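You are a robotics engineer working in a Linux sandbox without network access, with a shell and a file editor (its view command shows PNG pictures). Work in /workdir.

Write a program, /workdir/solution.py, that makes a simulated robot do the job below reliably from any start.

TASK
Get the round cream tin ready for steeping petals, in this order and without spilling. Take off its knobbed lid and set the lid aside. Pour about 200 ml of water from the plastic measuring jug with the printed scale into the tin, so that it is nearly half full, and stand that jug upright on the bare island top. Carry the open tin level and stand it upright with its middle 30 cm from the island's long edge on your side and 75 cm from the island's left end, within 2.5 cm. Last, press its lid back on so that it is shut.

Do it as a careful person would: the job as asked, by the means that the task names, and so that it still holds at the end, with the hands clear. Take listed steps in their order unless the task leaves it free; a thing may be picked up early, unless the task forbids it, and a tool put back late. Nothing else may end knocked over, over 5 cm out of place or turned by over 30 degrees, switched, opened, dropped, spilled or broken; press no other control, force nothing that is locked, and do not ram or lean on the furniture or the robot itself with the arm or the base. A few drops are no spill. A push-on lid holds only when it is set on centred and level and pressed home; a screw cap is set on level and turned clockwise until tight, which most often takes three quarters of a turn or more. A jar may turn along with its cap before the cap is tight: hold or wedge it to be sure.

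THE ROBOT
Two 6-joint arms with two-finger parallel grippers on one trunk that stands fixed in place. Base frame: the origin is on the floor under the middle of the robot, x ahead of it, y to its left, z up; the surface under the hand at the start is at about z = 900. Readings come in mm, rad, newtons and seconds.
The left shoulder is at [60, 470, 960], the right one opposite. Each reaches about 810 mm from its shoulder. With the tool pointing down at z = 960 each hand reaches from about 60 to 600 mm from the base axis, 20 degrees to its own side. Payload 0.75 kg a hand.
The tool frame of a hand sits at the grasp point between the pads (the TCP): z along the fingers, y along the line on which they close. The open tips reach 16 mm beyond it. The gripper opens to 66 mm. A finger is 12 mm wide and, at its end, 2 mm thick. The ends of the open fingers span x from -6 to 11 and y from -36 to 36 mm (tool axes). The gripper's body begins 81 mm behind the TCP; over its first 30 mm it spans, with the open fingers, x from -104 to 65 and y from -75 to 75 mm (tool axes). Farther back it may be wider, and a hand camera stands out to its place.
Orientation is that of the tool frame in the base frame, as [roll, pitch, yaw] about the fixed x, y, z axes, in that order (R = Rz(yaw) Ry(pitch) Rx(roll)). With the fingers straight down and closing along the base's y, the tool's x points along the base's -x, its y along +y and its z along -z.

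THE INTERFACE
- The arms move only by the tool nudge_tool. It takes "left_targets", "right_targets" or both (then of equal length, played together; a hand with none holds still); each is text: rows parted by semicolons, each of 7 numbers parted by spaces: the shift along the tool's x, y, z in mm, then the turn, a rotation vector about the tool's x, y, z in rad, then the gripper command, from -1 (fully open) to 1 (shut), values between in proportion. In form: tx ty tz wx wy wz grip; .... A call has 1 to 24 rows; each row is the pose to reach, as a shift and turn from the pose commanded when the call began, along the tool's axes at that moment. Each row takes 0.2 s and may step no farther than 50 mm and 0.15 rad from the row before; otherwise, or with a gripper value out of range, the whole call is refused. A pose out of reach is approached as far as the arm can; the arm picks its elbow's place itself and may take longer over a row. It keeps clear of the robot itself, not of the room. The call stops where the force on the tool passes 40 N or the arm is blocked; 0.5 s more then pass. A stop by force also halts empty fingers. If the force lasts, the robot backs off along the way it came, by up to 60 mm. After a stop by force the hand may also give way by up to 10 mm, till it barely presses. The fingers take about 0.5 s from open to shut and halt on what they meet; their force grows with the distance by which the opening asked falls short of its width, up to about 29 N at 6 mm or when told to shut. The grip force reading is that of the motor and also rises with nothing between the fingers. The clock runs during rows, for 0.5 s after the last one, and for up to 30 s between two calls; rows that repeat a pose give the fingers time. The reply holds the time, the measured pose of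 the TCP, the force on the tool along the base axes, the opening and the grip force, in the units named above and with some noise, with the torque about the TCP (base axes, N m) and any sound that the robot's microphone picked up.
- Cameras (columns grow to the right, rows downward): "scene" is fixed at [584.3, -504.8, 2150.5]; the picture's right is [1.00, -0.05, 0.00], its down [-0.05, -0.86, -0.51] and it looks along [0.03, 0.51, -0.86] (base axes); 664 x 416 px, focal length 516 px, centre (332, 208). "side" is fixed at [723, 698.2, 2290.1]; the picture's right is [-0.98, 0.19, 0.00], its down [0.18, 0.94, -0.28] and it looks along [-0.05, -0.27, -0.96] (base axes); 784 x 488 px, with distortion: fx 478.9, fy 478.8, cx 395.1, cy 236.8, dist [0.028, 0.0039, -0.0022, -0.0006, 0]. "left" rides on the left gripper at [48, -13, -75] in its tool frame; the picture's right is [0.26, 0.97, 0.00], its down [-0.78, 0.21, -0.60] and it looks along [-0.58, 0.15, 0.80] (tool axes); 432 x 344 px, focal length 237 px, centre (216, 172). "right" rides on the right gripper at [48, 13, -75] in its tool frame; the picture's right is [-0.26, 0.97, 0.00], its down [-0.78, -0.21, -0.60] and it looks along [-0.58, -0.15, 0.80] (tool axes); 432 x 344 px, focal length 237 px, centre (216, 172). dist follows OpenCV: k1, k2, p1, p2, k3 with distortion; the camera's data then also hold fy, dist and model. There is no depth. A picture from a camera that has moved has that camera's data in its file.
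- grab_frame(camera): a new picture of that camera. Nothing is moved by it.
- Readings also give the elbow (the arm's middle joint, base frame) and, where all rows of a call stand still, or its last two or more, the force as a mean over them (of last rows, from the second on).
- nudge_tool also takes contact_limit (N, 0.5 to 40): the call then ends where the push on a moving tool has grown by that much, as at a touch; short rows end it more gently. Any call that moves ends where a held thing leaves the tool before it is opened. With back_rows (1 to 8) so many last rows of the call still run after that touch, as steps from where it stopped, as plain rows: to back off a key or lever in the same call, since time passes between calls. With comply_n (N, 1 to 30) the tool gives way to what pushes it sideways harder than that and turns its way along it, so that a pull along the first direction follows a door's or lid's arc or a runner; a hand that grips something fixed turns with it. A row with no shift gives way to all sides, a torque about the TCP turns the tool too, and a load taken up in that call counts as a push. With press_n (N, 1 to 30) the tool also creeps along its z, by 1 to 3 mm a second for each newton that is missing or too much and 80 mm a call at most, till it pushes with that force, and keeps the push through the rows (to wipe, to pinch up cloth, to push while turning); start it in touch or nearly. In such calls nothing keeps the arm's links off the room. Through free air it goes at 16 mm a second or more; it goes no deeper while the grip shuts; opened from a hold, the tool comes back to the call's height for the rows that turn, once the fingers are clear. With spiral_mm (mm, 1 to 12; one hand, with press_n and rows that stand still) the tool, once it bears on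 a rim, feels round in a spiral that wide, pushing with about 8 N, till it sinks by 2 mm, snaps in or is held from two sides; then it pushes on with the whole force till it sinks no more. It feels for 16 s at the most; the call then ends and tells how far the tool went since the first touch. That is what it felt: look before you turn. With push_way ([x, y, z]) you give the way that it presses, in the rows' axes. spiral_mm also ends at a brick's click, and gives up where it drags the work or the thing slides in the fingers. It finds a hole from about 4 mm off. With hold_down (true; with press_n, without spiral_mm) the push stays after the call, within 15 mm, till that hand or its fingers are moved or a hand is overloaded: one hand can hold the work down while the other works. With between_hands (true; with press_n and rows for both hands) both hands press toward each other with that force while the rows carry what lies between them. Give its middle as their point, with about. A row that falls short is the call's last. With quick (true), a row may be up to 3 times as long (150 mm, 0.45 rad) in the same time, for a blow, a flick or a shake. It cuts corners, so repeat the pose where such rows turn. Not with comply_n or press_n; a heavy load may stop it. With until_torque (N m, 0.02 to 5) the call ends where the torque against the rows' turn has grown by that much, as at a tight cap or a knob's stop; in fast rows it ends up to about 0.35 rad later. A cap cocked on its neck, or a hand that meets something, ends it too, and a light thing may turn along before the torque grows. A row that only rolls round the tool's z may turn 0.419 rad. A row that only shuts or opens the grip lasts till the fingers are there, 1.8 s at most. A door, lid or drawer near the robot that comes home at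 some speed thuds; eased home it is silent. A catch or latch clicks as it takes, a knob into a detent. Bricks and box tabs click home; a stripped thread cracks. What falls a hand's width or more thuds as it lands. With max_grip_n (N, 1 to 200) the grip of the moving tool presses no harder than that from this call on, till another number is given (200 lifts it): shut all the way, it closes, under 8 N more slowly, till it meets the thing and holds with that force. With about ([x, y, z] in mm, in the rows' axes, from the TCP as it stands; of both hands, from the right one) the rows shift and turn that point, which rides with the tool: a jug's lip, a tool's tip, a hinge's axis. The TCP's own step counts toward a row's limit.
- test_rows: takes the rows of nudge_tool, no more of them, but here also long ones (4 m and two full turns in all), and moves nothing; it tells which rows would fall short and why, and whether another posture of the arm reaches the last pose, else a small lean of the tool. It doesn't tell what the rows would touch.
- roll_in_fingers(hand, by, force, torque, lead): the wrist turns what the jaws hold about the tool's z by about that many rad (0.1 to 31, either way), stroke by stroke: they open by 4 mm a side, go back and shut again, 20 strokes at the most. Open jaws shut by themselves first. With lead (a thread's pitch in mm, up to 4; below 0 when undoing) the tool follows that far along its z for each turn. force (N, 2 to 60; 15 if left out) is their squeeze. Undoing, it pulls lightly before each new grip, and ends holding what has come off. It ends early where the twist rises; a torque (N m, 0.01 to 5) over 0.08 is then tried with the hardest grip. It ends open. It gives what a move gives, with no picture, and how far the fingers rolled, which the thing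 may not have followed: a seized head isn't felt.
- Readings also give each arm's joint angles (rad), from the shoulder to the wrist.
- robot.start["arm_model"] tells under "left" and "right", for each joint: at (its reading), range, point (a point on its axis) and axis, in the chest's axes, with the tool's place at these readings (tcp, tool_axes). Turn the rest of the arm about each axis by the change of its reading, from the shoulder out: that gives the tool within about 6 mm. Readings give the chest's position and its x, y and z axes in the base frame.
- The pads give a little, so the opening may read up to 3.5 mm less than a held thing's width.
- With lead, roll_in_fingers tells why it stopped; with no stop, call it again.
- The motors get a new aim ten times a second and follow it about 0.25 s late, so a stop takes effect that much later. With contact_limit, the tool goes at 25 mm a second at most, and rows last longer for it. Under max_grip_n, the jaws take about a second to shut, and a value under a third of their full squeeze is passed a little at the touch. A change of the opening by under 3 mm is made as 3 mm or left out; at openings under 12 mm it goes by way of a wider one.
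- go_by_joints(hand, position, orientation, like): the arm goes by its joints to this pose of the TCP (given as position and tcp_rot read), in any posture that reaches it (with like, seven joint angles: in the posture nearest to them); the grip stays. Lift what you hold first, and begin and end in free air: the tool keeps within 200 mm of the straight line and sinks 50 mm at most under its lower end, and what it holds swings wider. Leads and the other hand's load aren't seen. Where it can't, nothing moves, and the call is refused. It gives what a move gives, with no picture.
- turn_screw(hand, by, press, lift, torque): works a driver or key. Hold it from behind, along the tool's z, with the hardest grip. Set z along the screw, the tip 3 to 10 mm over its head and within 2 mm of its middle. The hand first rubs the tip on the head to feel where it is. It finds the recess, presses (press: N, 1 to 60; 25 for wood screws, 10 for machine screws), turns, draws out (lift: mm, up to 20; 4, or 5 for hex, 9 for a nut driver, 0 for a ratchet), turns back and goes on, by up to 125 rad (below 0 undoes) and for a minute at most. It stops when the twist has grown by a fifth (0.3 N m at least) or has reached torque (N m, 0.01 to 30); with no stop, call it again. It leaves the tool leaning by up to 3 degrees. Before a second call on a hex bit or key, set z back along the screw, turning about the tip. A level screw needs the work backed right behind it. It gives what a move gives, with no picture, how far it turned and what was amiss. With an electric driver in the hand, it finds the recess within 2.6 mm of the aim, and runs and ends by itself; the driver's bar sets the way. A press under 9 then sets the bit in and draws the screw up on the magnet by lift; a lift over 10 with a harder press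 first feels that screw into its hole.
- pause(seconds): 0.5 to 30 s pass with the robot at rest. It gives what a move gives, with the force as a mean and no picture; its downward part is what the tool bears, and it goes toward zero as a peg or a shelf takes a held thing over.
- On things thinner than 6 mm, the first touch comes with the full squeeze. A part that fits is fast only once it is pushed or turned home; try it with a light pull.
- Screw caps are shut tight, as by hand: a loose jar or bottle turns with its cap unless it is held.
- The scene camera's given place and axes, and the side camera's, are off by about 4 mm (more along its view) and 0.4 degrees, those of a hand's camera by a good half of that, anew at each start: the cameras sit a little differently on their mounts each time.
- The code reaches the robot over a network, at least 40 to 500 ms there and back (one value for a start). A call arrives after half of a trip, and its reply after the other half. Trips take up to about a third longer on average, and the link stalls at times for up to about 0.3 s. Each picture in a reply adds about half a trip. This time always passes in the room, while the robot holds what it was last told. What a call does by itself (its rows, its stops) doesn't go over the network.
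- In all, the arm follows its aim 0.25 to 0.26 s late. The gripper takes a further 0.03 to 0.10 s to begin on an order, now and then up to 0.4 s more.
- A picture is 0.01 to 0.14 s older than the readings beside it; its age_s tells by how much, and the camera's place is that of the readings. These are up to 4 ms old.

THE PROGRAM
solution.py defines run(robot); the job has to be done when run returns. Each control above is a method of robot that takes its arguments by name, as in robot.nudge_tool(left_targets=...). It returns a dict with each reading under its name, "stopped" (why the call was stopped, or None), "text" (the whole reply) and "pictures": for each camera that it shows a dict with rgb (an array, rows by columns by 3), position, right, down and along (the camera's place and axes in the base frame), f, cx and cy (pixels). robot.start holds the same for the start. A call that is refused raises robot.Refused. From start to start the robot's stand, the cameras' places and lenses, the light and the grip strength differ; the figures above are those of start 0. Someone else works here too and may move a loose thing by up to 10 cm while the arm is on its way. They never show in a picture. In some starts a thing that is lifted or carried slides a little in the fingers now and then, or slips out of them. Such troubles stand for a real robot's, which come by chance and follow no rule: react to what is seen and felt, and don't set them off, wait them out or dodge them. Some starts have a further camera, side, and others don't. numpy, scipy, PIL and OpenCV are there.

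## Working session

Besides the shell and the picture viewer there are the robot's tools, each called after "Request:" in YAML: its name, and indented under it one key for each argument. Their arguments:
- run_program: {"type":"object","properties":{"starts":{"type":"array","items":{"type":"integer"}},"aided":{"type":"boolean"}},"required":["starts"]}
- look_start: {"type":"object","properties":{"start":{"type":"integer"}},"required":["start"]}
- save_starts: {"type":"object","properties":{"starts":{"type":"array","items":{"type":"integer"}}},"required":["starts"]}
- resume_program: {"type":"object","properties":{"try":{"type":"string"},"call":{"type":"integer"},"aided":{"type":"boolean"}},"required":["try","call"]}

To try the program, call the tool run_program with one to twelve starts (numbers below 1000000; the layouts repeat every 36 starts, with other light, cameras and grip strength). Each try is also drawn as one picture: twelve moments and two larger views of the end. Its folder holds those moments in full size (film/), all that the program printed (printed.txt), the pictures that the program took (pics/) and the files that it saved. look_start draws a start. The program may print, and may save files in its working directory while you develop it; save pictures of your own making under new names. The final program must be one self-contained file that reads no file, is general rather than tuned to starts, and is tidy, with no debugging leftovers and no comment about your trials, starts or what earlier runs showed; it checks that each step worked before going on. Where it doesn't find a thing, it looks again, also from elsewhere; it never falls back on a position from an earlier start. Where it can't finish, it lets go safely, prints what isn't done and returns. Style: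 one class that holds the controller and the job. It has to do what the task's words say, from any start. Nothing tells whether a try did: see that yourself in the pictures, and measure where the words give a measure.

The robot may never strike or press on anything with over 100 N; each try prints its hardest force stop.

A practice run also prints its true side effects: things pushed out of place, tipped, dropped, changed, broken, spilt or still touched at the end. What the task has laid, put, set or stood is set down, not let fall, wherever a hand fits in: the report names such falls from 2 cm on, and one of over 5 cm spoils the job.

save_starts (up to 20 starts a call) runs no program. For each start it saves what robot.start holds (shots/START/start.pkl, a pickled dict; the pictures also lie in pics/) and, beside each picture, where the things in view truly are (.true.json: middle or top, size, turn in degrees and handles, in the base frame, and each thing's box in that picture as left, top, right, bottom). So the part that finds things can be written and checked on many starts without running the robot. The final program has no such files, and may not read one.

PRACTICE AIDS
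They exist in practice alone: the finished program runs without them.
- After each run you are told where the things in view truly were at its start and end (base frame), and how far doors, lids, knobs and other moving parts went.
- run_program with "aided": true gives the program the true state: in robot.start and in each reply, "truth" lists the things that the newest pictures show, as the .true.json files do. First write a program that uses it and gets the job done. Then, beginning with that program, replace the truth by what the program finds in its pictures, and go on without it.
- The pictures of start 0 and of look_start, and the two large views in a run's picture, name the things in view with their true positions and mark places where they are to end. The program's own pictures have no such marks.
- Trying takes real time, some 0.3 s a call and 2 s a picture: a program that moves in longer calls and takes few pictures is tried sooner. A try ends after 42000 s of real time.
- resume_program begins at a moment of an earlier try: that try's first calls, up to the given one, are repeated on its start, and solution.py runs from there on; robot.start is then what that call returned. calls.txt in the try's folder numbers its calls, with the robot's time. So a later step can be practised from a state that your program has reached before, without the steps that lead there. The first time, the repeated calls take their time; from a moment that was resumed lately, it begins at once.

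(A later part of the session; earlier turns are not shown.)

Request:
run_program:
  starts: [1037,2210,3391,4712,5903,6150,7426,8839]
  aided: true

```text
start 1037: the program ran to its end; ended at 331 s after 160 calls; force stops 0; side effects: none; picture: runs/019_start1037/film.png
truly, at the start (base frame, mm): petal tin middle [410.0, 70.0, 940.0], turned -90.0 degrees; measuring jug middle [410.0, -165.0, 972.0], turned -90.0 degrees; island top top [710.0, 350.0, 900.0], turned -90.0 degrees; lid middle [410.0, 70.0, 988.0], turned -90.0 degrees; rose petal middle [336.0, -574.0, 903.0], turned -19.0 degrees; rose middle [420.0, -566.0, 926.0], turned -106.0 degrees; stem offcut middle [356.0, -620.0, 902.0], turned 175.0 degrees; short rose middle [468.0, -473.0, 932.0], turned -130.0 degrees; rose middle [442.0, -566.0, 925.0], turned -119.0 degrees; rose middle [476.0, -580.0, 942.0], turned -130.0 degrees; rose middle [446.0, -602.0, 920.0], turned -133.0 degrees; rose middle [488.0, -620.0, 929.0], turned -131.0 degrees; rose leaf middle [444.0, -689.0, 902.0], turned -101.0 degrees; rose leaf middle [490.0, -658.0, 902.0], turned 96.0 degrees; rose middle [505.0, -615.0, 928.0], turned -138.0 degrees; rose petal middle [587.0, -448.0, 902.0], turned 149.0 degrees
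truly, at the end (base frame, mm): petal tin middle [555.0, 199.0, 940.0], turned -77.0 degrees; measuring jug middle [410.0, -163.0, 972.0], turned -89.0 degrees; island top top [710.0, 350.0, 900.0], turned -90.0 degrees; lid middle [555.0, 199.0, 988.0], turned -69.0 degrees; rose middle [420.0, -566.0, 926.0], turned -106.0 degrees; short rose middle [468.0, -473.0, 932.0], turned -130.0 degrees; rose middle [476.0, -580.0, 942.0], turned -130.0 degrees; rose middle [442.0, -566.0, 925.0], turned -119.0 degrees; rose middle [446.0, -602.0, 920.0], turned -133.0 degrees; rose leaf middle [545.0, -183.0, 902.0], turned -61.0 degrees; petal bowl middle [630.0, 380.0, 934.0], turned -90.0 degrees; rose petal middle [587.0, -448.0, 902.0], turned 149.0 degrees; rose middle [488.0, -620.0, 929.0], turned -131.0 degrees; rose petal middle [612.0, -404.0, 902.0], turned -4.0 degrees; stem offcut middle [612.0, -222.0, 903.0], turned -124.0 degrees; rose middle [505.0, -615.0, 928.0], turned -138.0 degrees
truly, parts that move: kitchen scale tare button slides from 0 (shut) to 2 (open) mm: -0 at the start, -0 to -0 on the way, -0 at the end
done
BRIEF jug321 jug313

start 2210: the program ran to its end; ended at 336 s after 176 calls; force stops 0; side effects: none; picture: runs/019_start2210/film.png
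truly, at the start (base frame, mm): petal tin middle [410.0, -30.0, 940.0], turned -90.0 degrees; measuring jug middle [410.0, -265.0, 972.0], turned -90.0 degrees; island top top [710.0, 250.0, 900.0], turned -90.0 degrees; lid middle [410.0, -30.0, 988.0], turned -90.0 degrees; rose middle [420.0, -666.0, 926.0], turned -106.0 degrees; bud vase middle [400.0, 650.0, 975.0], turned -90.0 degrees; short rose middle [468.0, -573.0, 932.0], turned -130.0 degrees; rose petal middle [336.0, -674.0, 903.0], turned -19.0 degrees; rose middle [442.0, -666.0, 925.0], turned -119.0 degrees; rose middle [476.0, -680.0, 942.0], turned -130.0 degrees; rose middle [446.0, -702.0, 920.0], turned -133.0 degrees; gift card middle [580.0, 480.0, 900.0], turned -86.0 degrees; rose middle [488.0, -720.0, 929.0], turned -131.0 degrees; rose petal middle [587.0, -548.0, 902.0], turned 149.0 degrees; rose leaf middle [545.0, -283.0, 902.0], turned -61.0 degrees; rose middle [505.0, -715.0, 928.0], turned -138.0 degrees
truly, at the end (base frame, mm): petal tin middle [551.0, 94.0, 940.0], turned -84.0 degrees; measuring jug middle [408.0, -259.0, 972.0], turned -92.0 degrees; island top top [710.0, 250.0, 900.0], turned -90.0 degrees; lid middle [551.0, 94.0, 988.0], turned -78.0 degrees; rose leaf middle [545.0, -283.0, 902.0], turned -61.0 degrees; rose leaf middle [545.0, 234.0, 901.0], turned 75.0 degrees; rose middle [420.0, -666.0, 926.0], turned -106.0 degrees; short rose middle [468.0, -573.0, 932.0], turned -130.0 degrees; rose petal middle [568.0, -184.0, 903.0], turned 19.0 degrees; stem offcut middle [612.0, -322.0, 903.0], turned -124.0 degrees; petal bowl middle [630.0, 280.0, 934.0], turned -90.0 degrees; rose middle [476.0, -680.0, 942.0], turned -130.0 degrees; rose middle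 [442.0, -666.0, 925.0], turned -119.0 degrees; gift card middle [580.0, 480.0, 900.0], turned -86.0 degrees; stem offcut middle [530.0, -87.0, 903.0], turned 59.0 degrees; bud vase middle [400.0, 650.0, 975.0], turned -90.0 degrees
truly, parts that move: top left island unit drawer slides from 0 (shut) to 475 (open) mm: 0 at the start, 0 to 0 on the way, 0 at the end
trouble: the lid slipped out of the fingers
trouble: the lid slipped out of the fingers
done
BRIEF noside jug321 jug321

start 3391: the program ran to its end; ended at 307 s after 156 calls; force stops 0; side effects: none; picture: runs/019_start3391/film.png
truly, at the start (base frame, mm): petal tin middle [410.0, 70.0, 940.0], turned -90.0 degrees; measuring jug middle [410.0, -165.0, 972.0], turned -90.0 degrees; island top top [710.0, 350.0, 900.0], turned -90.0 degrees; lid middle [410.0, 70.0, 988.0], turned -90.0 degrees; rose petal middle [336.0, -574.0, 903.0], turned -19.0 degrees; rose middle [420.0, -566.0, 926.0], turned -106.0 degrees; stem offcut middle [356.0, -620.0, 902.0], turned 175.0 degrees; short rose middle [468.0, -473.0, 932.0], turned -130.0 degrees; rose middle [442.0, -566.0, 925.0], turned -119.0 degrees; rose middle [476.0, -580.0, 942.0], turned -130.0 degrees; rose middle [446.0, -602.0, 920.0], turned -133.0 degrees; rose middle [488.0, -620.0, 929.0], turned -131.0 degrees; rose leaf middle [444.0, -689.0, 902.0], turned -101.0 degrees; rose leaf middle [490.0, -658.0, 902.0], turned 96.0 degrees; rose middle [505.0, -615.0, 928.0], turned -138.0 degrees; rose leaf middle [547.0, -622.0, 901.0], turned -46.0 degrees
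truly, at the end (base frame, mm): petal tin middle [560.0, 211.0, 940.0], turned -76.0 degrees; measuring jug middle [409.0, -162.0, 972.0], turned -90.0 degrees; island top top [710.0, 350.0, 900.0], turned -90.0 degrees; lid middle [560.0, 211.0, 988.0], turned -67.0 degrees; rose middle [420.0, -566.0, 926.0], turned -106.0 degrees; short rose middle [468.0, -473.0, 932.0], turned -130.0 degrees; rose leaf middle [540.0, 337.0, 901.0], turned 76.0 degrees; rose middle [476.0, -580.0, 942.0], turned -130.0 degrees; rose middle [442.0, -566.0, 925.0], turned -119.0 degrees; rose middle [446.0, -602.0, 920.0], turned -133.0 degrees; rose leaf middle [545.0, -183.0, 902.0], turned -61.0 degrees; petal bowl middle [630.0, 380.0, 934.0], turned -90.0 degrees; rose petal middle [587.0, -448.0, 902.0], turned 149.0 degrees; rose middle [488.0, -620.0, 929.0], turned -131.0 degrees; rose petal middle [612.0, -404.0, 902.0], turned -4.0 degrees; stem offcut middle [612.0, -222.0, 903.0], turned -124.0 degrees
done
BRIEF jug321 jug329

start 4712: the program ran to its end; ended at 264 s after 150 calls; force stops 0; side effects: none; picture: runs/019_start4712/film.png
truly, at the start (base frame, mm): petal tin middle [410.0, -30.0, 940.0], turned -90.0 degrees; measuring jug middle [410.0, -265.0, 972.0], turned -90.0 degrees; island top top [710.0, 250.0, 900.0], turned -90.0 degrees; lid middle [410.0, -30.0, 988.0], turned -90.0 degrees; rose middle [420.0, -666.0, 926.0], turned -106.0 degrees; short rose middle [468.0, -573.0, 932.0], turned -130.0 degrees; rose petal middle [336.0, -674.0, 903.0], turned -19.0 degrees; rose middle [442.0, -666.0, 925.0], turned -119.0 degrees; rose middle [476.0, -680.0, 942.0], turned -130.0 degrees; rose middle [446.0, -702.0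, 920.0], turned -133.0 degrees; rose leaf middle [540.0, 237.0, 901.0], turned 76.0 degrees; rose middle [488.0, -720.0, 929.0], turned -131.0 degrees; rose petal middle [587.0, -548.0, 902.0], turned 149.0 degrees; rose middle [505.0, -715.0, 928.0], turned -138.0 degrees; rose leaf middle [545.0, -283.0, 902.0], turned -61.0 degrees; rose petal middle [612.0, -504.0, 902.0], turned -4.0 degrees
truly, at the end (base frame, mm): petal tin middle [560.0, 101.0, 940.0], turned -82.0 degrees; measuring jug middle [411.0, -266.0, 972.0], turned -90.0 degrees; island top top [710.0, 250.0, 900.0], turned -90.0 degrees; lid middle [560.0, 101.0, 988.0], turned -69.0 degrees; rose leaf middle [545.0, -283.0, 902.0], turned -61.0 degrees; rose leaf middle [540.0, 237.0, 901.0], turned 76.0 degrees; rose middle [420.0, -666.0, 926.0], turned -106.0 degrees; short rose middle [468.0, -573.0, 932.0], turned -130.0 degrees; rose petal middle [568.0, -184.0, 903.0], turned 19.0 degrees; petal bowl middle [630.0, 280.0, 934.0], turned -90.0 degrees; stem offcut middle [612.0, -322.0, 903.0], turned -124.0 degrees; gift card middle [580.0, 480.0, 900.0], turned -86.0 degrees; rose middle [476.0, -680.0, 942.0], turned -130.0 degrees; bud vase middle [400.0, 650.0, 975.0], turned -90.0 degrees; rose middle [442.0, -666.0, 925.0], turned -119.0 degrees; stem offcut middle [530.0, -87.0, 903.0], turned 59.0 degrees
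truly, parts that move: kitchen scale tare button slides from 0 (shut) to 2 (open) mm: -0 at the start, -0 to -0 on the way, -0 at the end; top left island unit drawer slides from 0 (shut) to 475 (open) mm: 0 at the start, 0 to 0 on the way, 0 at the end
done
BRIEF jug313 jug321

start 5903: the program ran to its end; ended at 292 s after 155 calls; force stops 0; side effects: none; picture: runs/019_start5903/film.png
truly, at the start (base frame, mm): petal tin middle [410.0, -30.0, 940.0], turned -90.0 degrees; measuring jug middle [410.0, -265.0, 972.0], turned -90.0 degrees; island top top [710.0, 250.0, 900.0], turned -90.0 degrees; lid middle [410.0, -30.0, 988.0], turned -90.0 degrees; rose leaf middle [540.0, 237.0, 901.0], turned 76.0 degrees; rose petal middle [568.0, -184.0, 903.0], turned 19.0 degrees; petal bowl middle [630.0, 280.0, 934.0], turned -90.0 degrees; rose leaf middle [572.0, -41.0, 901.0], turned -27.0 degrees; rose leaf middle [545.0, -284.0, 902.0], turned -61.0 degrees
truly, at the end (base frame, mm): petal tin middle [558.0, 93.0, 940.0], turned -83.0 degrees; measuring jug middle [412.0, -264.0, 972.0], turned -90.0 degrees; island top top [710.0, 250.0, 900.0], turned -90.0 degrees; lid middle [558.0, 93.0, 988.0], turned -62.0 degrees; rose leaf middle [545.0, -284.0, 902.0], turned -61.0 degrees; rose leaf middle [540.0, 237.0, 901.0], turned 76.0 degrees; rose middle [420.0, -666.0, 926.0], turned -106.0 degrees; short rose middle [468.0, -573.0, 932.0], turned -130.0 degrees; rose petal middle [568.0, -184.0, 903.0], turned 19.0 degrees; petal bowl middle [630.0, 280.0, 934.0], turned -90.0 degrees; stem offcut middle [612.0, -322.0, 903.0], turned -124.0 degrees; rose middle [476.0, -681.0, 942.0], turned -130.0 degrees; rose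 middle [441.0, -666.0, 925.0], turned -119.0 degrees; gift card middle [580.0, 480.0, 900.0], turned -86.0 degrees; bud vase middle [400.0, 650.0, 975.0], turned -90.0 degrees; rose petal middle [612.0, -504.0, 902.0], turned -4.0 degrees
truly, parts that move: kitchen scale tare button slides from 0 (shut) to 2 (open) mm: -0 at the start, -0 to -0 on the way, -0 at the end
done
BRIEF jug329 jug329

start 6150: the program ran to its end; ended at 310 s after 155 calls; force stops 0; side effects: none; picture: runs/019_start6150/film.png
truly, at the start (base frame, mm): petal tin middle [410.0, -30.0, 940.0], turned -90.0 degrees; measuring jug middle [410.0, -265.0, 972.0], turned -90.0 degrees; island top top [710.0, 250.0, 900.0], turned -90.0 degrees; lid middle [410.0, -30.0, 988.0], turned -90.0 degrees; rose leaf middle [540.0, 237.0, 901.0], turned 76.0 degrees; rose petal middle [568.0, -184.0, 903.0], turned 19.0 degrees; rose leaf middle [572.0, -41.0, 901.0], turned -27.0 degrees; rose leaf middle [545.0, -284.0, 902.0], turned -61.0 degrees
truly, at the end (base frame, mm): petal tin middle [559.0, 99.0, 940.0], turned -79.0 degrees; measuring jug middle [410.0, -262.0, 972.0], turned -90.0 degrees; island top top [710.0, 250.0, 900.0], turned -90.0 degrees; lid middle [559.0, 99.0, 988.0], turned -72.0 degrees; rose leaf middle [545.0, -284.0, 902.0], turned -61.0 degrees; rose leaf middle [540.0, 237.0, 901.0], turned 76.0 degrees; rose middle [420.0, -666.0, 926.0], turned -106.0 degrees; short rose middle [468.0, -573.0, 932.0], turned -130.0 degrees; rose petal middle [568.0, -184.0, 903.0], turned 19.0 degrees; petal bowl middle [630.0, 280.0, 934.0], turned -90.0 degrees; stem offcut middle [612.0, -322.0, 903.0], turned -124.0 degrees; rose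 middle [476.0, -681.0, 942.0], turned -130.0 degrees; gift card middle [580.0, 480.0, 900.0], turned -86.0 degrees; rose middle [441.0, -666.0, 925.0], turned -119.0 degrees; bud vase middle [400.0, 650.0, 975.0], turned -90.0 degrees; stem offcut middle [530.0, -87.0, 903.0], turned 59.0 degrees
truly, parts that move: kitchen scale tare button slides from 0 (shut) to 2 (open) mm: -0 at the start, -0 to -0 on the way, -0 at the end
done
BRIEF jug321 jug305

start 7426: the program ran to its end; ended at 434 s after 170 calls; force stops 0; side effects: none; picture: runs/019_start7426/film.png
truly, at the start (base frame, mm): petal tin middle [410.0, 70.0, 940.0], turned -90.0 degrees; measuring jug middle [410.0, -165.0, 972.0], turned -90.0 degrees; island top top [710.0, 350.0, 900.0], turned -90.0 degrees; lid middle [410.0, 70.0, 988.0], turned -90.0 degrees; rose petal middle [336.0, -574.0, 903.0], turned -19.0 degrees; rose middle [420.0, -566.0, 926.0], turned -106.0 degrees; short rose middle [468.0, -473.0, 932.0], turned -130.0 degrees; rose middle [442.0, -566.0, 925.0], turned -119.0 degrees; rose middle [476.0, -580.0, 942.0], turned -130.0 degrees; rose middle [446.0, -602.0, 920.0], turned -133.0 degrees; rose middle [488.0, -620.0, 929.0], turned -131.0 degrees; rose leaf middle [444.0, -689.0, 902.0], turned -101.0 degrees; rose leaf middle [490.0, -658.0, 902.0], turned 96.0 degrees; rose middle [505.0, -615.0, 928.0], turned -138.0 degrees; rose petal middle [587.0, -448.0, 902.0], turned 149.0 degrees; rose leaf middle [547.0, -622.0, 901.0], turned -46.0 degrees
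truly, at the end (base frame, mm): petal tin middle [410.0, 70.0, 940.0], turned -90.0 degrees; measuring jug middle [410.0, -165.0, 972.0], turned -90.0 degrees; island top top [710.0, 350.0, 900.0], turned -90.0 degrees; lid middle [326.0, 262.0, 922.0], turned -77.0 degrees; rose middle [420.0, -566.0, 926.0], turned -106.0 degrees; short rose middle [468.0, -473.0, 932.0], turned -130.0 degrees; rose middle [476.0, -580.0, 942.0], turned -130.0 degrees; rose middle [442.0, -566.0, 925.0], turned -119.0 degrees; rose leaf middle [540.0, 337.0, 901.0], turned 76.0 degrees; rose middle [446.0, -602.0, 920.0], turned -133.0 degrees; rose leaf middle [545.0, -183.0, 902.0], turned -61.0 degrees; rose petal middle [587.0, -448.0, 902.0], turned 149.0 degrees; rose middle [488.0, -620.0, 929.0], turned -131.0 degrees; petal bowl middle [630.0, 380.0, 934.0], turned -90.0 degrees; rose petal middle [612.0, -404.0, 902.0], turned -4.0 degrees; stem offcut middle [612.0, -222.0, 903.0], turned -124.0 degrees
truly, parts that move: kitchen scale tare button slides from 0 (shut) to 2 (open) mm: -0 at the start, -0 to -0 on the way, -0 at the end
trouble: the jug could not be gripped
trouble: the jug could not be gripped
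trouble: the jug could not be gripped
trouble: the jug could not be gripped
not done: pour the water, carry the tin to its place, shut the tin
BRIEF noside jug329 jug321 jug321 jug321

start 8839: the program ran to its end; ended at 324 s after 149 calls; force stops 0; side effects: none; picture: runs/019_start8839/film.png
truly, at the start (base frame, mm): petal tin middle [410.0, 70.0, 940.0], turned -90.0 degrees; measuring jug middle [410.0, -165.0, 972.0], turned -90.0 degrees; island top top [710.0, 350.0, 900.0], turned -90.0 degrees; lid middle [410.0, 70.0, 988.0], turned -90.0 degrees; rose petal middle [336.0, -574.0, 903.0], turned -19.0 degrees; rose middle [420.0, -566.0, 926.0], turned -106.0 degrees; stem offcut middle [356.0, -620.0, 902.0], turned 175.0 degrees; short rose middle [468.0, -473.0, 932.0], turned -130.0 degrees; rose middle [442.0, -566.0, 925.0], turned -119.0 degrees; rose middle [476.0, -580.0, 942.0], turned -130.0 degrees; rose middle [446.0, -602.0, 920.0], turned -133.0 degrees; rose middle [488.0, -620.0, 929.0], turned -131.0 degrees; rose leaf middle [444.0, -689.0, 902.0], turned -101.0 degrees; rose leaf middle [490.0, -658.0, 902.0], turned 96.0 degrees; rose leaf middle [540.0, 337.0, 901.0], turned 76.0 degrees; rose middle [505.0, -615.0, 928.0], turned -138.0 degrees
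truly, at the end (base frame, mm): petal tin middle [562.0, 191.0, 940.0], turned -77.0 degrees; measuring jug middle [410.0, -164.0, 972.0], turned -90.0 degrees; island top top [710.0, 350.0, 900.0], turned -90.0 degrees; lid middle [562.0, 191.0, 988.0], turned -70.0 degrees; rose middle [420.0, -566.0, 926.0], turned -106.0 degrees; short rose middle [468.0, -473.0, 932.0], turned -130.0 degrees; rose middle [476.0, -580.0, 942.0], turned -130.0 degrees; rose middle [442.0, -566.0, 925.0], turned -119.0 degrees; rose leaf middle [540.0, 337.0, 901.0], turned 76.0 degrees; rose leaf middle [545.0, -183.0, 902.0], turned -61.0 degrees; rose middle [446.0, -602.0, 920.0], turned -133.0 degrees; rose petal middle [587.0, -448.0, 902.0], turned 149.0 degrees; rose middle [488.0, -620.0, 929.0], turned -131.0 degrees; rose petal middle [612.0, -404.0, 902.0], turned -4.0 degrees; petal bowl middle [630.0, 380.0, 934.0], turned -90.0 degrees; stem offcut middle [612.0, -222.0, 903.0], turned -124.0 degrees
truly, parts that move: top left island unit drawer slides from 0 (shut) to 475 (open) mm: 0 at the start, 0 to 0 on the way, 0 at the end
done
BRIEF noside jug321 jug321
```

```bash
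cd /workdir && sed -n '/== pour /,/== pour+ /p' runs/019_start7426/log.txt | cut -c1-150 | head -40; echo; grep -B7 -A14 "trouble" runs/019_start2210/log.txt | cut -c1-150
```

```text
== pour call 40 t=92.3
c43 right [ 342.4  -52.9 1098.1] err [-0.3  1.  -1.3] 0.4deg F [13.2 13.5  5.9] w 66.1 J35 [72.3 71.6]
  #15 c44 fit right ok q=0.95 shown=0.99 tin [410.3  69.3 940. ] tilt 0.0 ERR [ 0.3 -0.7  0. ] tilt 0
c46 right [ 438.2 -277.6 1140.5] err [ 1.4  0.1 -1.8] 0.5deg F [22.2  2.2  8. ] w 66.1 J35 [ 68.6 103.8]
  #16 c47 fit right ok q=0.91 shown=0.86 jug [ 410.4 -165.1  972.5] tilt 0.0 yaw 90 ERR [ 0.4 -0.1  0.5] tilt 0
c49 right [ 318.2 -206.5 1150.4] err [-0.2 -0.5  1.7] 0.4deg F [10.3  7.4  8.7] w 66.1 J35 [102.3  60.7]
  #17 c50 fit right ok q=0.82 shown=0.94 jug [ 411.7 -165.   972.5] tilt 0.0 yaw 90 ERR [ 1.7 -0.   0.5] tilt 0
c51 right [ 357.9 -267.9 1142.5] err [-0.1 -0.4  0.8] 0.3deg F [9.8 4.1 2.8] w 66.1 J35 [112.3  57.7]
  #18 c52 fit right ok q=0.88 shown=0.90 jug [ 412.  -164.8  972.5] tilt 0.0 yaw 90 ERR [2.  0.2 0.5] tilt 0
  JUG 329 ml level 43.75 step 0.059
  PLAN (np.float64(101.81674512180871), array([  49.5,   -5.1,   53. , -102.1,   35.9,    0.2]), array([ 71.5,  37.2, 130.5, -83. ,  79.8, 119.9]))
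c53 left [ 386.7  166.2 1140. ] err [-0.4 -0.8  3.5] 0.6deg F [-13.8   5.9  -8.2] w 65.7 J35 [84.9 77.6]
  #19 c54 fit left ok q=0.91 shown=0.93 tin [413.2  70.  940. ] tilt 0.0 ERR [ 3.2 -0.   0. ] tilt 0
  TIN 0 ml level 11.25 step 0.003 tipped 0.0 spout [  -1.  -149.8  144. ]
c56 right [ 343.7 -245.5 1100.8] err [-0.4 -0.3 -0.2] 0.6deg F [ 1.8 -2.2  3.6] w 66.1 J35 [127.6  63.3]
  #20 c57 fit right NO q=0.27 shown=0.08 jug [ 412.  -164.8  972.5] tilt 0.0 yaw 90 ERR [2.  0.2 0.5] tilt 0
c58 right [ 291.3 -244.6 1118.6] err [0.  1.  0.2] 0.4deg F [ 3.5  3.9 -7.6] w 66.1 J35 [127.4  75.6]
c60 right [ 338.1 -200.1 1112.5] err [ 0.7 -0.1 -0.8] 0.4deg F [ -9.5 -10.2  -9.8] w 66.1 J35 [82.4 89.7]
  #21 c61 fit right NO q=0.68 shown=0.97 jug [ 412.  -164.8  972.5] tilt 0.0 yaw 90 ERR [2.  0.2 0.5] tilt 0
  #22 c61 search right ok q=0.68 shown=0.97 jug [ 413.9 -168.   972.5] tilt 0.0 yaw 90 ERR [ 3.9 -3.   0.5] tilt 0
c63 right [ 346.8 -247.3 1099.8] err [-0.   1.8 -1.2] 0.3deg F [ 6.1 11.9  1. ] w 66.1 J35 [128.1  61.2]
  #23 c64 fit right NO q=0.31 shown=0.06 jug [ 413.9 -168.   972.5] tilt 0.0 yaw 90 ERR [ 3.9 -3.   0.5] tilt 0
c65 right [ 294.8 -248.3 1120.6] err [ 0.3 -0.5  1.4] 0.3deg F [ 4.5  2.3 -8.6] w 66.1 J35 [127.7  73.9]
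c67 right [ 339.  -202.7 1113.8] err [ 0.  -0.2  0.5] 0.3deg F [-7.4 -6.8 -5.4] w 66.1 J35 [82.3 89.9]
  #24 c68 fit right NO q=0.68 shown=0.98 jug [ 413.9 -168.   972.5] tilt 0.0 yaw 90 ERR [ 3.9 -3.   0.5] tilt 0
  #25 c68 search right ok q=0.68 shown=0.98 jug [ 413.8 -167.8  972.5] tilt 0.0 yaw 90 ERR [ 3.8 -2.8  0.5] tilt 0
c70 right [ 346.8 -247.1 1101.8] err [0.4 1.5 0.8] 0.6deg F [ 6.3 11.7  1.8] w 66.1 J35 [127.9  61.4]
  #26 c71 fit right NO q=0.30 shown=0.06 jug [ 413.8 -167.8  972.5] tilt 0.0 yaw 90 ERR [ 3.8 -2.8  0.5] tilt 0
c72 right [ 294.5 -247.  1122.4] err [-0.2  0.4  2.2] 0.3deg F [ 1.4  1.9 -6.6] w 66.1 J35 [127.5  73.9]
c74 right [ 338.9 -201.9 1112.6] err [-0.   0.4 -0.7] 0.3deg F [-10.3 -11.2 -11.5] w 66.1 J35 [82.4 89.7]
  #27 c75 fit right ok q=0.70 shown=0.97 jug [ 414.1 -167.8  972.5] tilt 0.0 yaw 90 ERR [ 4.1 -2.8  0.5] tilt 0
trouble: the jug could not be gripped
== pour+ call 74 t=187.3

c119 left [412.8 243.5 944.2] err [ 0.8 -1.1  2.8] 0.8deg F [ 2.8 -1.9  7.4] w 49.4 J35 [123.   28.9]
c120 left [412.8 243.7 944. ] err [ 0.8 -0.8  2.6] 0.8deg F [ 0.9 -2.2  7.5] w 49.4 J35 [123.   28.9]
c121 fingers left 0 -> 19.7
c122 left [413.7 247.3 972.2] err [ 0.2  2.5 -2.2] 0.7deg F [  2.   -0.3 -10.5] w 19.7 J35 [120.   33.9]
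  #47 c123 fit left ok q=0.94 shown=0.40 lid [416.  243.5 948.5] tilt 0.8 ERR [-2.  -2.5 -0.5] tilt 0
  !! call 124 nudge_tool [] stopped in row 13 (left hand): the held thing left the tool; the commanded pose is now the
c125 left [ 456.8  200.9 1030.8] err [-13.8  14.2 -19. ] 10.4deg F [ 0.8 -0.3  4.6] w 0.0 J35 [88.1 67. ]
trouble: the lid slipped out of the fingers
c126 fingers left 50 -> 49.9
c127 left [ 452.2  235.2 1074.9] err [-1.4  1.5  0.1] 0.3deg F [-0.3 -0.5 -8.1] w 49.9 J35 [84.9 75.3]
== shut_tin+ call 127 t=243.5
== carry_tin++ call 127 t=243.5
c128 left [ 489.9  159.  1076.5] err [ 0.2  2.9 -0.9] 0.5deg F [-18.    9.6  -8.5] w 65.9 J35 [62.1 78.1]
  #48 c129 fit left ok q=0.88 shown=0.99 tin [547.6  91.6 940. ] tilt 0.0 ERR [-1.4 -5.4  0. ] tilt 0
c130 left [ 424.4  237.9 1005.8] err [-2.   0.2 -0. ] 0.5deg F [13.1 -6.1  2.2] w 65.9 J35 [112.   42.5]
  #49 c131 fit left ok q=0.97 shown=0.67 lid [475.  227.7 921. ] tilt 0.0 ERR [-3.  -3.3 -1. ] tilt 1
c132 left [459.8 246.6 971.4] err [0.2 0.4 1.8] 0.6deg F [-7.4  2.   2.9] w 49.9 J35 [111.6  35.2]
  #50 c133 fit left ok q=0.94 shown=0.64 lid [475.2 227.7 921. ] tilt 0.0 ERR [-2.8 -3.3 -1. ] tilt 1
c134 left [474.  231.8 944. ] err [0.9 1.6 2.6] 0.7deg F [-10.2   6.6   3.3] w 49.9 J35 [110.2  30.8]
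c135 left [475.  231.2 944. ] err [1.9 1.  2.5] 0.4deg F [-12.9   6.9   0. ] w 49.9 J35 [109.6  31.3]
c136 left [474.7 231.4 943.3] err [1.6 1.2 1.9] 0.4deg F [ 4.3 -0.5 10.3] w 49.9 J35 [109.7  31.2]
c137 fingers left 0 -> 19.5
c138 left [472.8 229.2 974.8] err [-1.3 -1.1  0.3] 0.6deg F [-1.4 -0.5 -9.8] w 19.5 J35 [106.8  36.3]
  #51 c139 fit left ok q=0.94 shown=0.41 lid [476.9 222.9 951.8] tilt 0.4 ERR [-2.1 -3.1 -1.2] tilt 1
  !! call 140 nudge_tool [] stopped in row 3 (left hand): the held thing left the tool; the commanded pose is now the 
c141 left [475.2 227.3 980.8] err [-11.5  25.  -68.9] 7.3deg F [-0.4 -1.5  3.6] w 0.0 J35 [105.6  37. ]
trouble: the lid slipped out of the fingers
c142 fingers left 50 -> 49.8
c143 left [ 455.5  254.8 1071.5] err [1.8 1.4 1.5] 0.6deg F [-0.5 -0.5 -8.4] w 49.8 J35 [99.4 52.1]
== shut_tin++ call 143 t=273.2
== carry_tin+++ call 143 t=273.2
c144 left [ 490.9  155.1 1074.7] err [ 1.5 -1.2 -2.8] 0.3deg F [-18.2   9.8  -9.1] w 65.8 J35 [61.7 77.8]
  #52 c145 fit left ok q=0.88 shown=0.99 tin [547.4  91.5 940. ] tilt 0.0 ERR [-1.6 -5.5  0. ] tilt 0
c146 left [ 443.2  260.8 1003.7] err [-3.3 -0.1 -2.1] 0.5deg F [13.6 -5.8  1.5] w 65.8 J35 [111.4  42.1]
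  #53 c147 fit left ok q=0.95 shown=0.73 lid [474.7 210.3 921. ] tilt 0.0 ERR [-2.3 -2.7 -1. ] tilt 0
c148 left [458.8 230.6 967.2] err [-1.1  1.3 -2.4] 0.5deg F [-12.2   6.3   0.2] w 49.8 J35 [109.7  36.1]
  #54 c149 fit left ok q=0.97 shown=0.64 lid [474.7 210.2 921. ] tilt 0.0 ERR [-2.3 -2.8 -1. ] tilt 0
c150 left [472.2 212.9 944.1] err [-0.4  0.1  2.7] 0.2deg F [-10.5   6.7   2.7] w 49.8 J35 [107.9  32.1]
c151 fingers left 0 -> 19.8
c152 left [474.8 211.2 973.6] err [ 1.3 -0.8 -1.1] 0.3deg F [ -0.4  -0.9 -10.6] w 19.8 J35 [104.3  36.9]
  #55 c153 fit left ok q=0.94 shown=0.41 lid [476.9 206.4 949.3] tilt 0.6 ERR [-1.1 -2.6 -0.7] tilt 0
```

```bash
cd /workdir && for f in runs/019_start*; do echo $f $(sed -n '/PLAN/,/== pour_in/p' $f/log.txt | grep -E "fit right.* jug" | head -4 | sed -E 's/.*(ok|NO) q=([0-9.]+) shown=([0-9.]+).*/\1:\2:\3/'); done; for f in runs/018_start*; do echo $f $(sed -n '/PLAN/,/== jug gr/p' $f/log.txt | grep -E "fit right.* jug" | head -4 | sed -E 's/.*(ok|NO) q=([0-9.]+) shown=([0-9.]+).*/\1:\2:\3/'); done
```

```text
runs/019_start1037 ok:0.85:0.05 ok:0.71:0.20 ok:0.66:0.13
runs/019_start2210 ok:0.77:0.07 ok:0.70:0.22 ok:0.57:0.14
runs/019_start3391 ok:0.82:0.07 ok:0.61:0.28 ok:0.74:0.15
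runs/019_start4712 ok:0.84:0.06 ok:0.81:0.21 ok:0.56:0.14
runs/019_start5903 ok:0.87:0.05 ok:0.78:0.25 ok:0.77:0.14
runs/019_start6150 ok:0.80:0.06 ok:0.71:0.28 ok:0.79:0.15
runs/019_start7426 NO:0.27:0.08 NO:0.68:0.97 NO:0.31:0.06 NO:0.68:0.98
runs/019_start8839 ok:0.90:0.04 ok:0.83:0.23 ok:0.73:0.13
runs/018_start12 ok:0.61:0.24 ok:0.71:0.14
runs/018_start13 ok:0.69:0.27 ok:0.72:0.13
runs/018_start14 ok:0.69:0.30 ok:0.69:0.14
runs/018_start15 ok:0.70:0.27 ok:0.70:0.13
runs/018_start16 ok:0.79:0.29 ok:0.64:0.14
runs/018_start17 ok:0.56:0.28 ok:0.64:0.12
runs/018_start18 ok:0.66:0.29 ok:0.79:0.13
runs/018_start19 ok:0.74:0.27 ok:0.81:0.14
runs/018_start20 ok:0.71:0.25 ok:0.73:0.14
runs/018_start21 ok:0.75:0.27 ok:0.83:0.14
```

```bash
cd /workdir && ls && wc -l src/*.py && cat src/const.py
```

```text
__pycache__
a.txt
dev
errm.py
errm2.py
final.sh
fr.py
fr2.py
geo.py
geo1.py
ld.py
m1.py
m2.py
m3.py
mk.sh
mont.py
off.py
ov.py
pics
plane.py
r1.py
runs
sfm.py
shape.py
sheet.py
shots
sm.py
solution.py
src
src_014
src_016
src_018
start0
stiff.py
stiff2.py
t1.py
t10.py
t11.py
t2.py
t3.py
t4.py
t5.py
t6.py
t7.py
t8.py
t9.py
tools.py
v
zoom.py
  258 src/a_geo.py
  273 src/b_est.py
  384 src/c_move.py
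   60 src/const.py
  345 src/d_job.py
    2 src/dry.py
    4 src/e_run.py
  103 src/harness.py
    3 src/r6.py
 1432 total

# ------------------------------------------------------------------- water

def wall_strip(view, T, radius, half_angle, heights):
    """The colours of a vessel's far inner wall, by height; T is its pose in the camera's axes."""
    angle = heading(-inverse(T)[:3, 3]) + np.linspace(-half_angle, half_angle, 41)
    r = radius(heights)[:, None]
    pixels = project(view, apply(T, np.dstack([r * np.cos(angle), r * np.sin(angle), heights[:, None] + 0 * angle])))
    return np.log(sample(view.rgb, pixels) + 10)


def water_line(strip, heights):
    """Where a wall strip, from the top down, turns bluer: that height and the step's size."""
    sums, k = np.cumsum(strip[..., 2] - strip[..., 0], 0), 6
    steps = np.median(sums[2 * k:] - 2 * sums[k:-k] + sums[:-2 * k], 1) / k
    return heights[k + steps.argmax()] - 0.25, steps.max()


def jug_radius(z):
    return 47.8 + 0.066 * z


def jug_holds(tipped, level=144.0):
    """The ml in the jug under a level, or under its lip when it is tipped."""
    z = np.arange(2.5, 144)
    r = jug_radius(z)
    edge = np.clip((62 - (level - z) / np.tan(max(tipped, 1e-6))) / r, -1, 1)
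    return np.sum(r * r * (np.arccos(edge) - edge * np.sqrt(1 - edge * edge))) / 1000


def tip_that_leaves(ml):
    angles = np.arange(95, 9, -1) * DEG
    return np.interp(ml, [jug_holds(angle) for angle in angles], angles)


# --------------------------------------------------------------- the robot

PLAY = np.array([0.1, 0.25, 0.25, 0.3, 0.3, 0.3]) * DEG  # joint error that changes with each move
BENT_ELBOW = 58 * DEG  # with a straighter elbow, the joints' friction reads as a great force
SURE_FIT, GOOD_FIT, FAIR_FIT = 0.68, 0.58, 0.47  # shares of a model's edges that a picture shows
WORK_AREA = np.array([270.0, -600.0]), np.array([690.0, 660.0])

# How far each joint stays behind its command when it turns backward and forward:
# by friction alone, and for each N m of load.
LAG = np.array([[-0.14, -0.21, -0.3, -0.12, -0.2, -0.15], [0.13, 0.55, 0.0, 0.12, 0.24, 0.17]]) * DEG
SAG = np.array([[0, -0.45, -0.17, -0.6, -0.3, -2.2], [0, -0.17, 0, -0.55, -0.15, -3.0]]) * DEG
MASS = {"jug": 0.45, "tin": 0.3, "lid": 0.03}

# Balls (x, y, z, radius) that cover a hand and the things.
HAND_BALLS = np.array([[0, 26, -5, 22], [0, -26, -5, 22], [0, 45, -48, 32], [0, -45, -48, 32], [0, 50, -96, 34],
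                       [0, -50, -96, 34], [45, 0, -88, 30], [-72, 0, -100, 40], [0, 0, -140, 45.0]])
BALLS = {"tin": np.array([[0, 0, 35, 64.0]]), "lid": np.array([[0, 0, 0, 54.0]]),
         "jug": np.array([[0, 0, 45, 68], [0, 0, 110, 74], [-90, 0, 110, 30], [-90, 0, 55, 28.0]])}

# For each thing: the opening on the way in, the held widths, and the stops (back, up) on that way.
GRIPS = {"lid": Record(opening=50, widths=(14, 26), stops=[(80, 0), (35, 0), (0, 0)]),
         "tin": Record(opening=33, widths=(2, 12), stops=[(80, 0), (35, 0), (0, 0)]),
         "jug": Record(opening=27, widths=(5, 16), stops=[(70, 85), (80, 0), (35, 0), (0, 0)])}
```

```bash
cd /workdir && cat src/a_geo.py
```

```text
"""Open the petal tin, pour 200 ml into it, carry it to its place and shut it again.

The arms' joint errors, the cameras' mounts and the places of the things are
estimated together by one Kalman filter, which lays the edges of simple shape
models on the edges in the pictures. Lengths are in mm, poses are 4 x 4 matrices.
"""
import itertools
import re
from types import SimpleNamespace as Record

import cv2
import numpy as np
from scipy.spatial.transform import Rotation

HANDS = ("left", "right")
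UP = np.array([0.0, 0.0, 1.0])
DEG = np.pi / 180
TABLE = 900.0

# The job: the tin's place from the island's near left corner, and the water.
GOAL = np.array([300.0, -750.0, 0.0])
WANTED_ML, ENOUGH_ML = 208.0, 196.0


# ---------------------------------------------------------------- geometry

def unit(v):
    return np.asarray(v, float) / np.linalg.norm(v)


def turn(rotvec):
    return cv2.Rodrigues(np.asarray(rotvec, float))[0]


def rotvec(R):
    return Rotation.from_matrix(R).as_rotvec()


def skew(v):
    return np.array([[0, -v[2], v[1]], [v[2], 0, -v[0]], [-v[1], v[0], 0]])


def pose(p=(0, 0, 0), R=np.eye(3)):
    T = np.eye(4)
    T[:3, :3], T[:3, 3] = R, p
    return T


def inverse(T):
    return pose(-T[:3, :3].T @ T[:3, 3], T[:3, :3].T)


def apply(T, points):
    return np.asarray(points, float) @ T[:3, :3].T + T[:3, 3]


def lifted(T, height):
    return pose(height * UP) @ T


def between(A, B, part):
    swing = rotvec(B[:3, :3] @ A[:3, :3].T)
    return pose(A[:3, 3] + part * (B[:3, 3] - A[:3, 3]), turn(part * swing) @ A[:3, :3])


def gap(A, B):
    """The distance and the angle between two poses."""
    return np.linalg.norm(A[:3, 3] - B[:3, 3]), np.linalg.norm(rotvec(A[:3, :3].T @ B[:3, :3]))


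def heading(v):
    return np.arctan2(v[1], v[0])


def direction(azimuth, elevation=0.0):
    return np.array([np.cos(azimuth) * np.cos(elevation), np.sin(azimuth) * np.cos(elevation),
                     np.sin(elevation)])


def tilt(T):
    return np.arccos(np.clip(T[2, 2], -1, 1))


def upright(p, yaw=0.0):
    """The pose of a thing that stands on the island top."""
    return pose([p[0], p[1], TABLE], turn(yaw * UP))


def pointing(azimuth, lean):
    """Tool axes with the fingers leaning from straight down toward an azimuth."""
    return turn(azimuth * UP) @ turn([0, -lean, 0]) @ np.diag([-1.0, 1.0, -1.0])


def eased(count):
    t = np.arange(1, count + 1) / count
    return t * t * (3 - 2 * t)


def arm_chain(model, chest):
    """The real joints of an arm model, in the base frame."""
    real = [i for i, axis in enumerate(model["axis"]) if np.linalg.norm(axis) > 0.5]
    axes = np.array([unit(model["axis"][i]) for i in real]) @ chest[:3, :3].T
    tool = Rotation.from_matrix(np.transpose(model["tool_axes"])).as_matrix()
    return Record(real=real, at=np.array(model["at"])[real], range=np.array(model["range"])[real],
                  points=apply(chest, model["point"])[real], axes=axes,
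                  tool=chest @ pose(model["tcp"], tool))


def forward(arm, q):
    """The tool's pose, the joints' places and their axes."""
    T, points, axes = np.eye(4), [], []
    for point, axis, angle in zip(arm.points, arm.axes, q - arm.at):
        points.append(apply(T, point))
        axes.append(T[:3, :3] @ axis)
        R = turn(axis * angle)
        T = T @ pose(point - R @ point, R)
    return T @ arm.tool, np.array(points), np.array(axes)


def solve(arm, target, q):
    """Joint angles near q that reach a pose, or None."""
    weight = np.array([1, 1, 1, 200, 200, 200.0])
    for _ in range(40):
        T, points, axes = forward(arm, q)
        miss = weight * np.r_[target[:3, 3] - T[:3, 3], rotvec(target[:3, :3] @ T[:3, :3].T)]
        if np.linalg.norm(miss) < 0.05:
            return q
        J = weight[:, None] * np.hstack([np.cross(axes, T[:3, 3] - points), axes]).T
        step = np.linalg.solve(J.T @ J + 25 * np.eye(6), J.T @ miss)
        q = np.clip(q + step * min(1, 0.4 / np.abs(step).max()), *arm.range.T)
    return None


# ------------------------------------------------------------------ shapes

def ring(radius, z, count=48):
    angle = np.linspace(-np.pi, np.pi, count + 1)
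    return np.c_[radius * np.cos(angle), radius * np.sin(angle), np.full(count + 1, z)]


def lathe(*profile):
    return np.vstack([ring(radius, z) for radius, z in profile])


def box(xs, ys, zs):
    return np.array(list(itertools.product(xs, ys, zs)), float)


def strap(*stations):
    """Points on a strap 20 mm wide and 9 mm thick, from (x, z, slant) along it."""
    section = ring(1.0, 0.0, 16)
    section = np.sign(section) * np.abs(section) ** 0.7
    return np.vstack([np.outer(4.5 * section[:, 0], direction(0, slant * DEG))
                      + np.outer(section[:, 1], [0, 10.2, 0]) + [x, 0, z] for x, z, slant in stations])


def jug_rim():
    angle = np.linspace(-np.pi, np.pi, 91)
    return ring(58.3 + 11.8 * np.exp(-(angle / (17.4 * DEG)) ** 2), 144.0, 90)


TIN_RADIUS, TIN_HEIGHT, TIN_FLOOR, TIN_ML_PER_MM = 47.6, 80.0, 2.5, 6.9
LID_SEAT = pose([0, 0, 67.0])
KNOB = np.array([0.0, 0.0, 37.0])
SPOUT = np.array([70.0, 0.0, 144.0])

# A thing's origin is the middle of its foot; the jug's x points to the spout. The
# outlines of the bodies show as steps in a picture, the rims as thin bright lines.
SHAPES = {
    "tin": Record(bodies=[lathe((46.8, 0.3), (48, 2.5), (48, TIN_HEIGHT))],
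                  rims=[ring(TIN_RADIUS, TIN_HEIGHT)]),
    "lid": Record(bodies=[lathe((50.4, 0.5), (49.8, 15.3), (46, 19.3), (38, 21.5), (10, 23)),
                          lathe((9.5, 34.3), (10.7, 36), (10.7, 38), (9.4, 41), (4, 43.2))], rims=[]),
    "jug": Record(bodies=[lathe((48.9, 0.3), (50, 3), (59.3, 143)),
                          strap((-60, 133.3, 90), (-80, 133.5, 105), (-92.4, 128, 140)),
                          strap((-92.4, 128, 140), (-96.6, 116, 180), (-93, 35, 180))], rims=[jug_rim()]),
    "island": Record(bodies=[], rims=[]),
}
JUG_SKIN = np.vstack([lathe(*((49.8 + 0.066 * z, z) for z in range(0, 144, 8))), jug_rim()])
FINGER = np.vstack([box((-7, 8), (-1, 3), (17,)), box((-26, 28), (-1, 42), (-62,))])
GRIPPER = box((-104, 65), (-75, 75), (-81, -130))


# ---------------------------------------------------------------- pictures

def project(view, points):
    """Pixels of points that are given in the camera's axes."""
    x, y = np.moveaxis(points[..., :2] / np.maximum(points[..., 2:], 1.0), -1, 0)
    k1, k2, p1, p2, k3 = view.dist
    if k1:
        r2 = np.minimum(x * x + y * y, 4.0)
        swell = 1 + r2 * (k1 + r2 * (k2 + r2 * k3))
        x, y = (x * swell + 2 * p1 * x * y + p2 * (r2 + 2 * x * x),
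                y * swell + 2 * p2 * x * y + p1 * (r2 + 2 * y * y))
    return np.stack([x, y], -1) * view.focus + view.centre


def sample(image, pixels):
    """The image's values at an array of pixels; 0 outside of it."""
    return cv2.remap(image, pixels.astype(np.float32), None, cv2.INTER_LINEAR)


def outline(view, points):
    """The closed line of those points of a convex body that make its outline."""
    points = points[points[:, 2] > 5]
    if len(points) < 4:
        return np.zeros((0, 3))
    order = cv2.convexHull(project(view, points).astype(np.float32), returnPoints=False)[:, 0]
    return points[np.r_[order, order[0]]]


def depth_inside(view, line, pixels):
    """How far pixels lie inside of a convex outline."""
    corners = project(view, line)
    sides = np.diff(corners, axis=0)
    inward = sides[:, ::-1] * [-1, 1] / (np.linalg.norm(sides, axis=1, keepdims=True) + 1e-9)
    return (pixels @ inward.T - (corners[:-1] * inward).sum(1)).min(1)


def spaced(view, line, spacing):
    """Points along a line, evenly spaced in the picture, and the normals there."""
    steps = np.diff(project(view, line), axis=0)
    length = np.linalg.norm(steps, axis=1) * (np.minimum(line[1:, 2], line[:-1, 2]) > 5)
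    run = np.r_[0, np.cumsum(length)]
    at = np.arange(spacing / 2, run[-1], spacing)
    k = np.searchsorted(run, at) - 1
    points = line[k] + ((at - run[k]) / length[k])[:, None] * (line[k + 1] - line[k])
    return points, steps[k][:, ::-1] * [1, -1] / length[k, None]


def edge_field(view, blur):
    """Each pixel's edge direction as a doubled angle, so that clutter cancels out."""
    image = np.log(view.rgb + 25)
    gx, gy = cv2.Sobel(image, -1, 1, 0) / 8, cv2.Sobel(image, -1, 0, 1) / 8
    parts = np.dstack([(gx * gx - gy * gy).mean(2), (2 * gx * gy).mean(2), (gx * gx + gy * gy).mean(2)])
    parts = cv2.GaussianBlur(parts / (np.sqrt(parts[..., 2:]) + 0.01), None, blur)
    return parts[..., :2] / (parts[..., 2:] + 0.01) * (view.free[..., None] > 0)


def edge_peaks(view, edges, reach):
    """Offsets and strengths of the picture's edges across each model edge."""
    across = np.arange(-reach - 2, reach + 2.1, 0.5)
    normals = edges.normals * edges.grain[:, None]
    line = edges.pixels[:, None] + across[:, None] * normals[:, None]
    along = normals[:, None, ::-1] * [1, -1]
    colour = sum(sample(view.rgb, line + k * along) for k in (-1, 0, 1)) / 3
    grey = colour.mean(2)
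    step = np.linalg.norm(colour[:, 6:-2] - colour[:, 2:-6], axis=2) / 1.7
    flanks = np.array([grey[:, :-8], grey[:, 8:]])
    ridge = 1.5 * (grey[:, 4:-4] - (flanks.max(0) + flanks.mean(0)) / 2)
    response = np.where(edges.rim[:, None], ridge, step) / (grey.mean(1, keepdims=True) + 25)
    before, here, after = response[:, :-2], response[:, 1:-1], response[:, 2:]
    offsets = across[5:-5] + 0.25 * np.clip((after - before) / np.maximum(2 * here - before - after, 1e-6), -1, 1)
    clear = sample(view.free, line)[:, 5:-5] > 0.99
    strength = np.clip((here - 0.015) / 0.05, 0, 1) * ((here >= before) & (here > after) & clear)
    return offsets, strength * np.clip(2 * here / (here.max(1, keepdims=True) + 1e-6), 0, 1)
```

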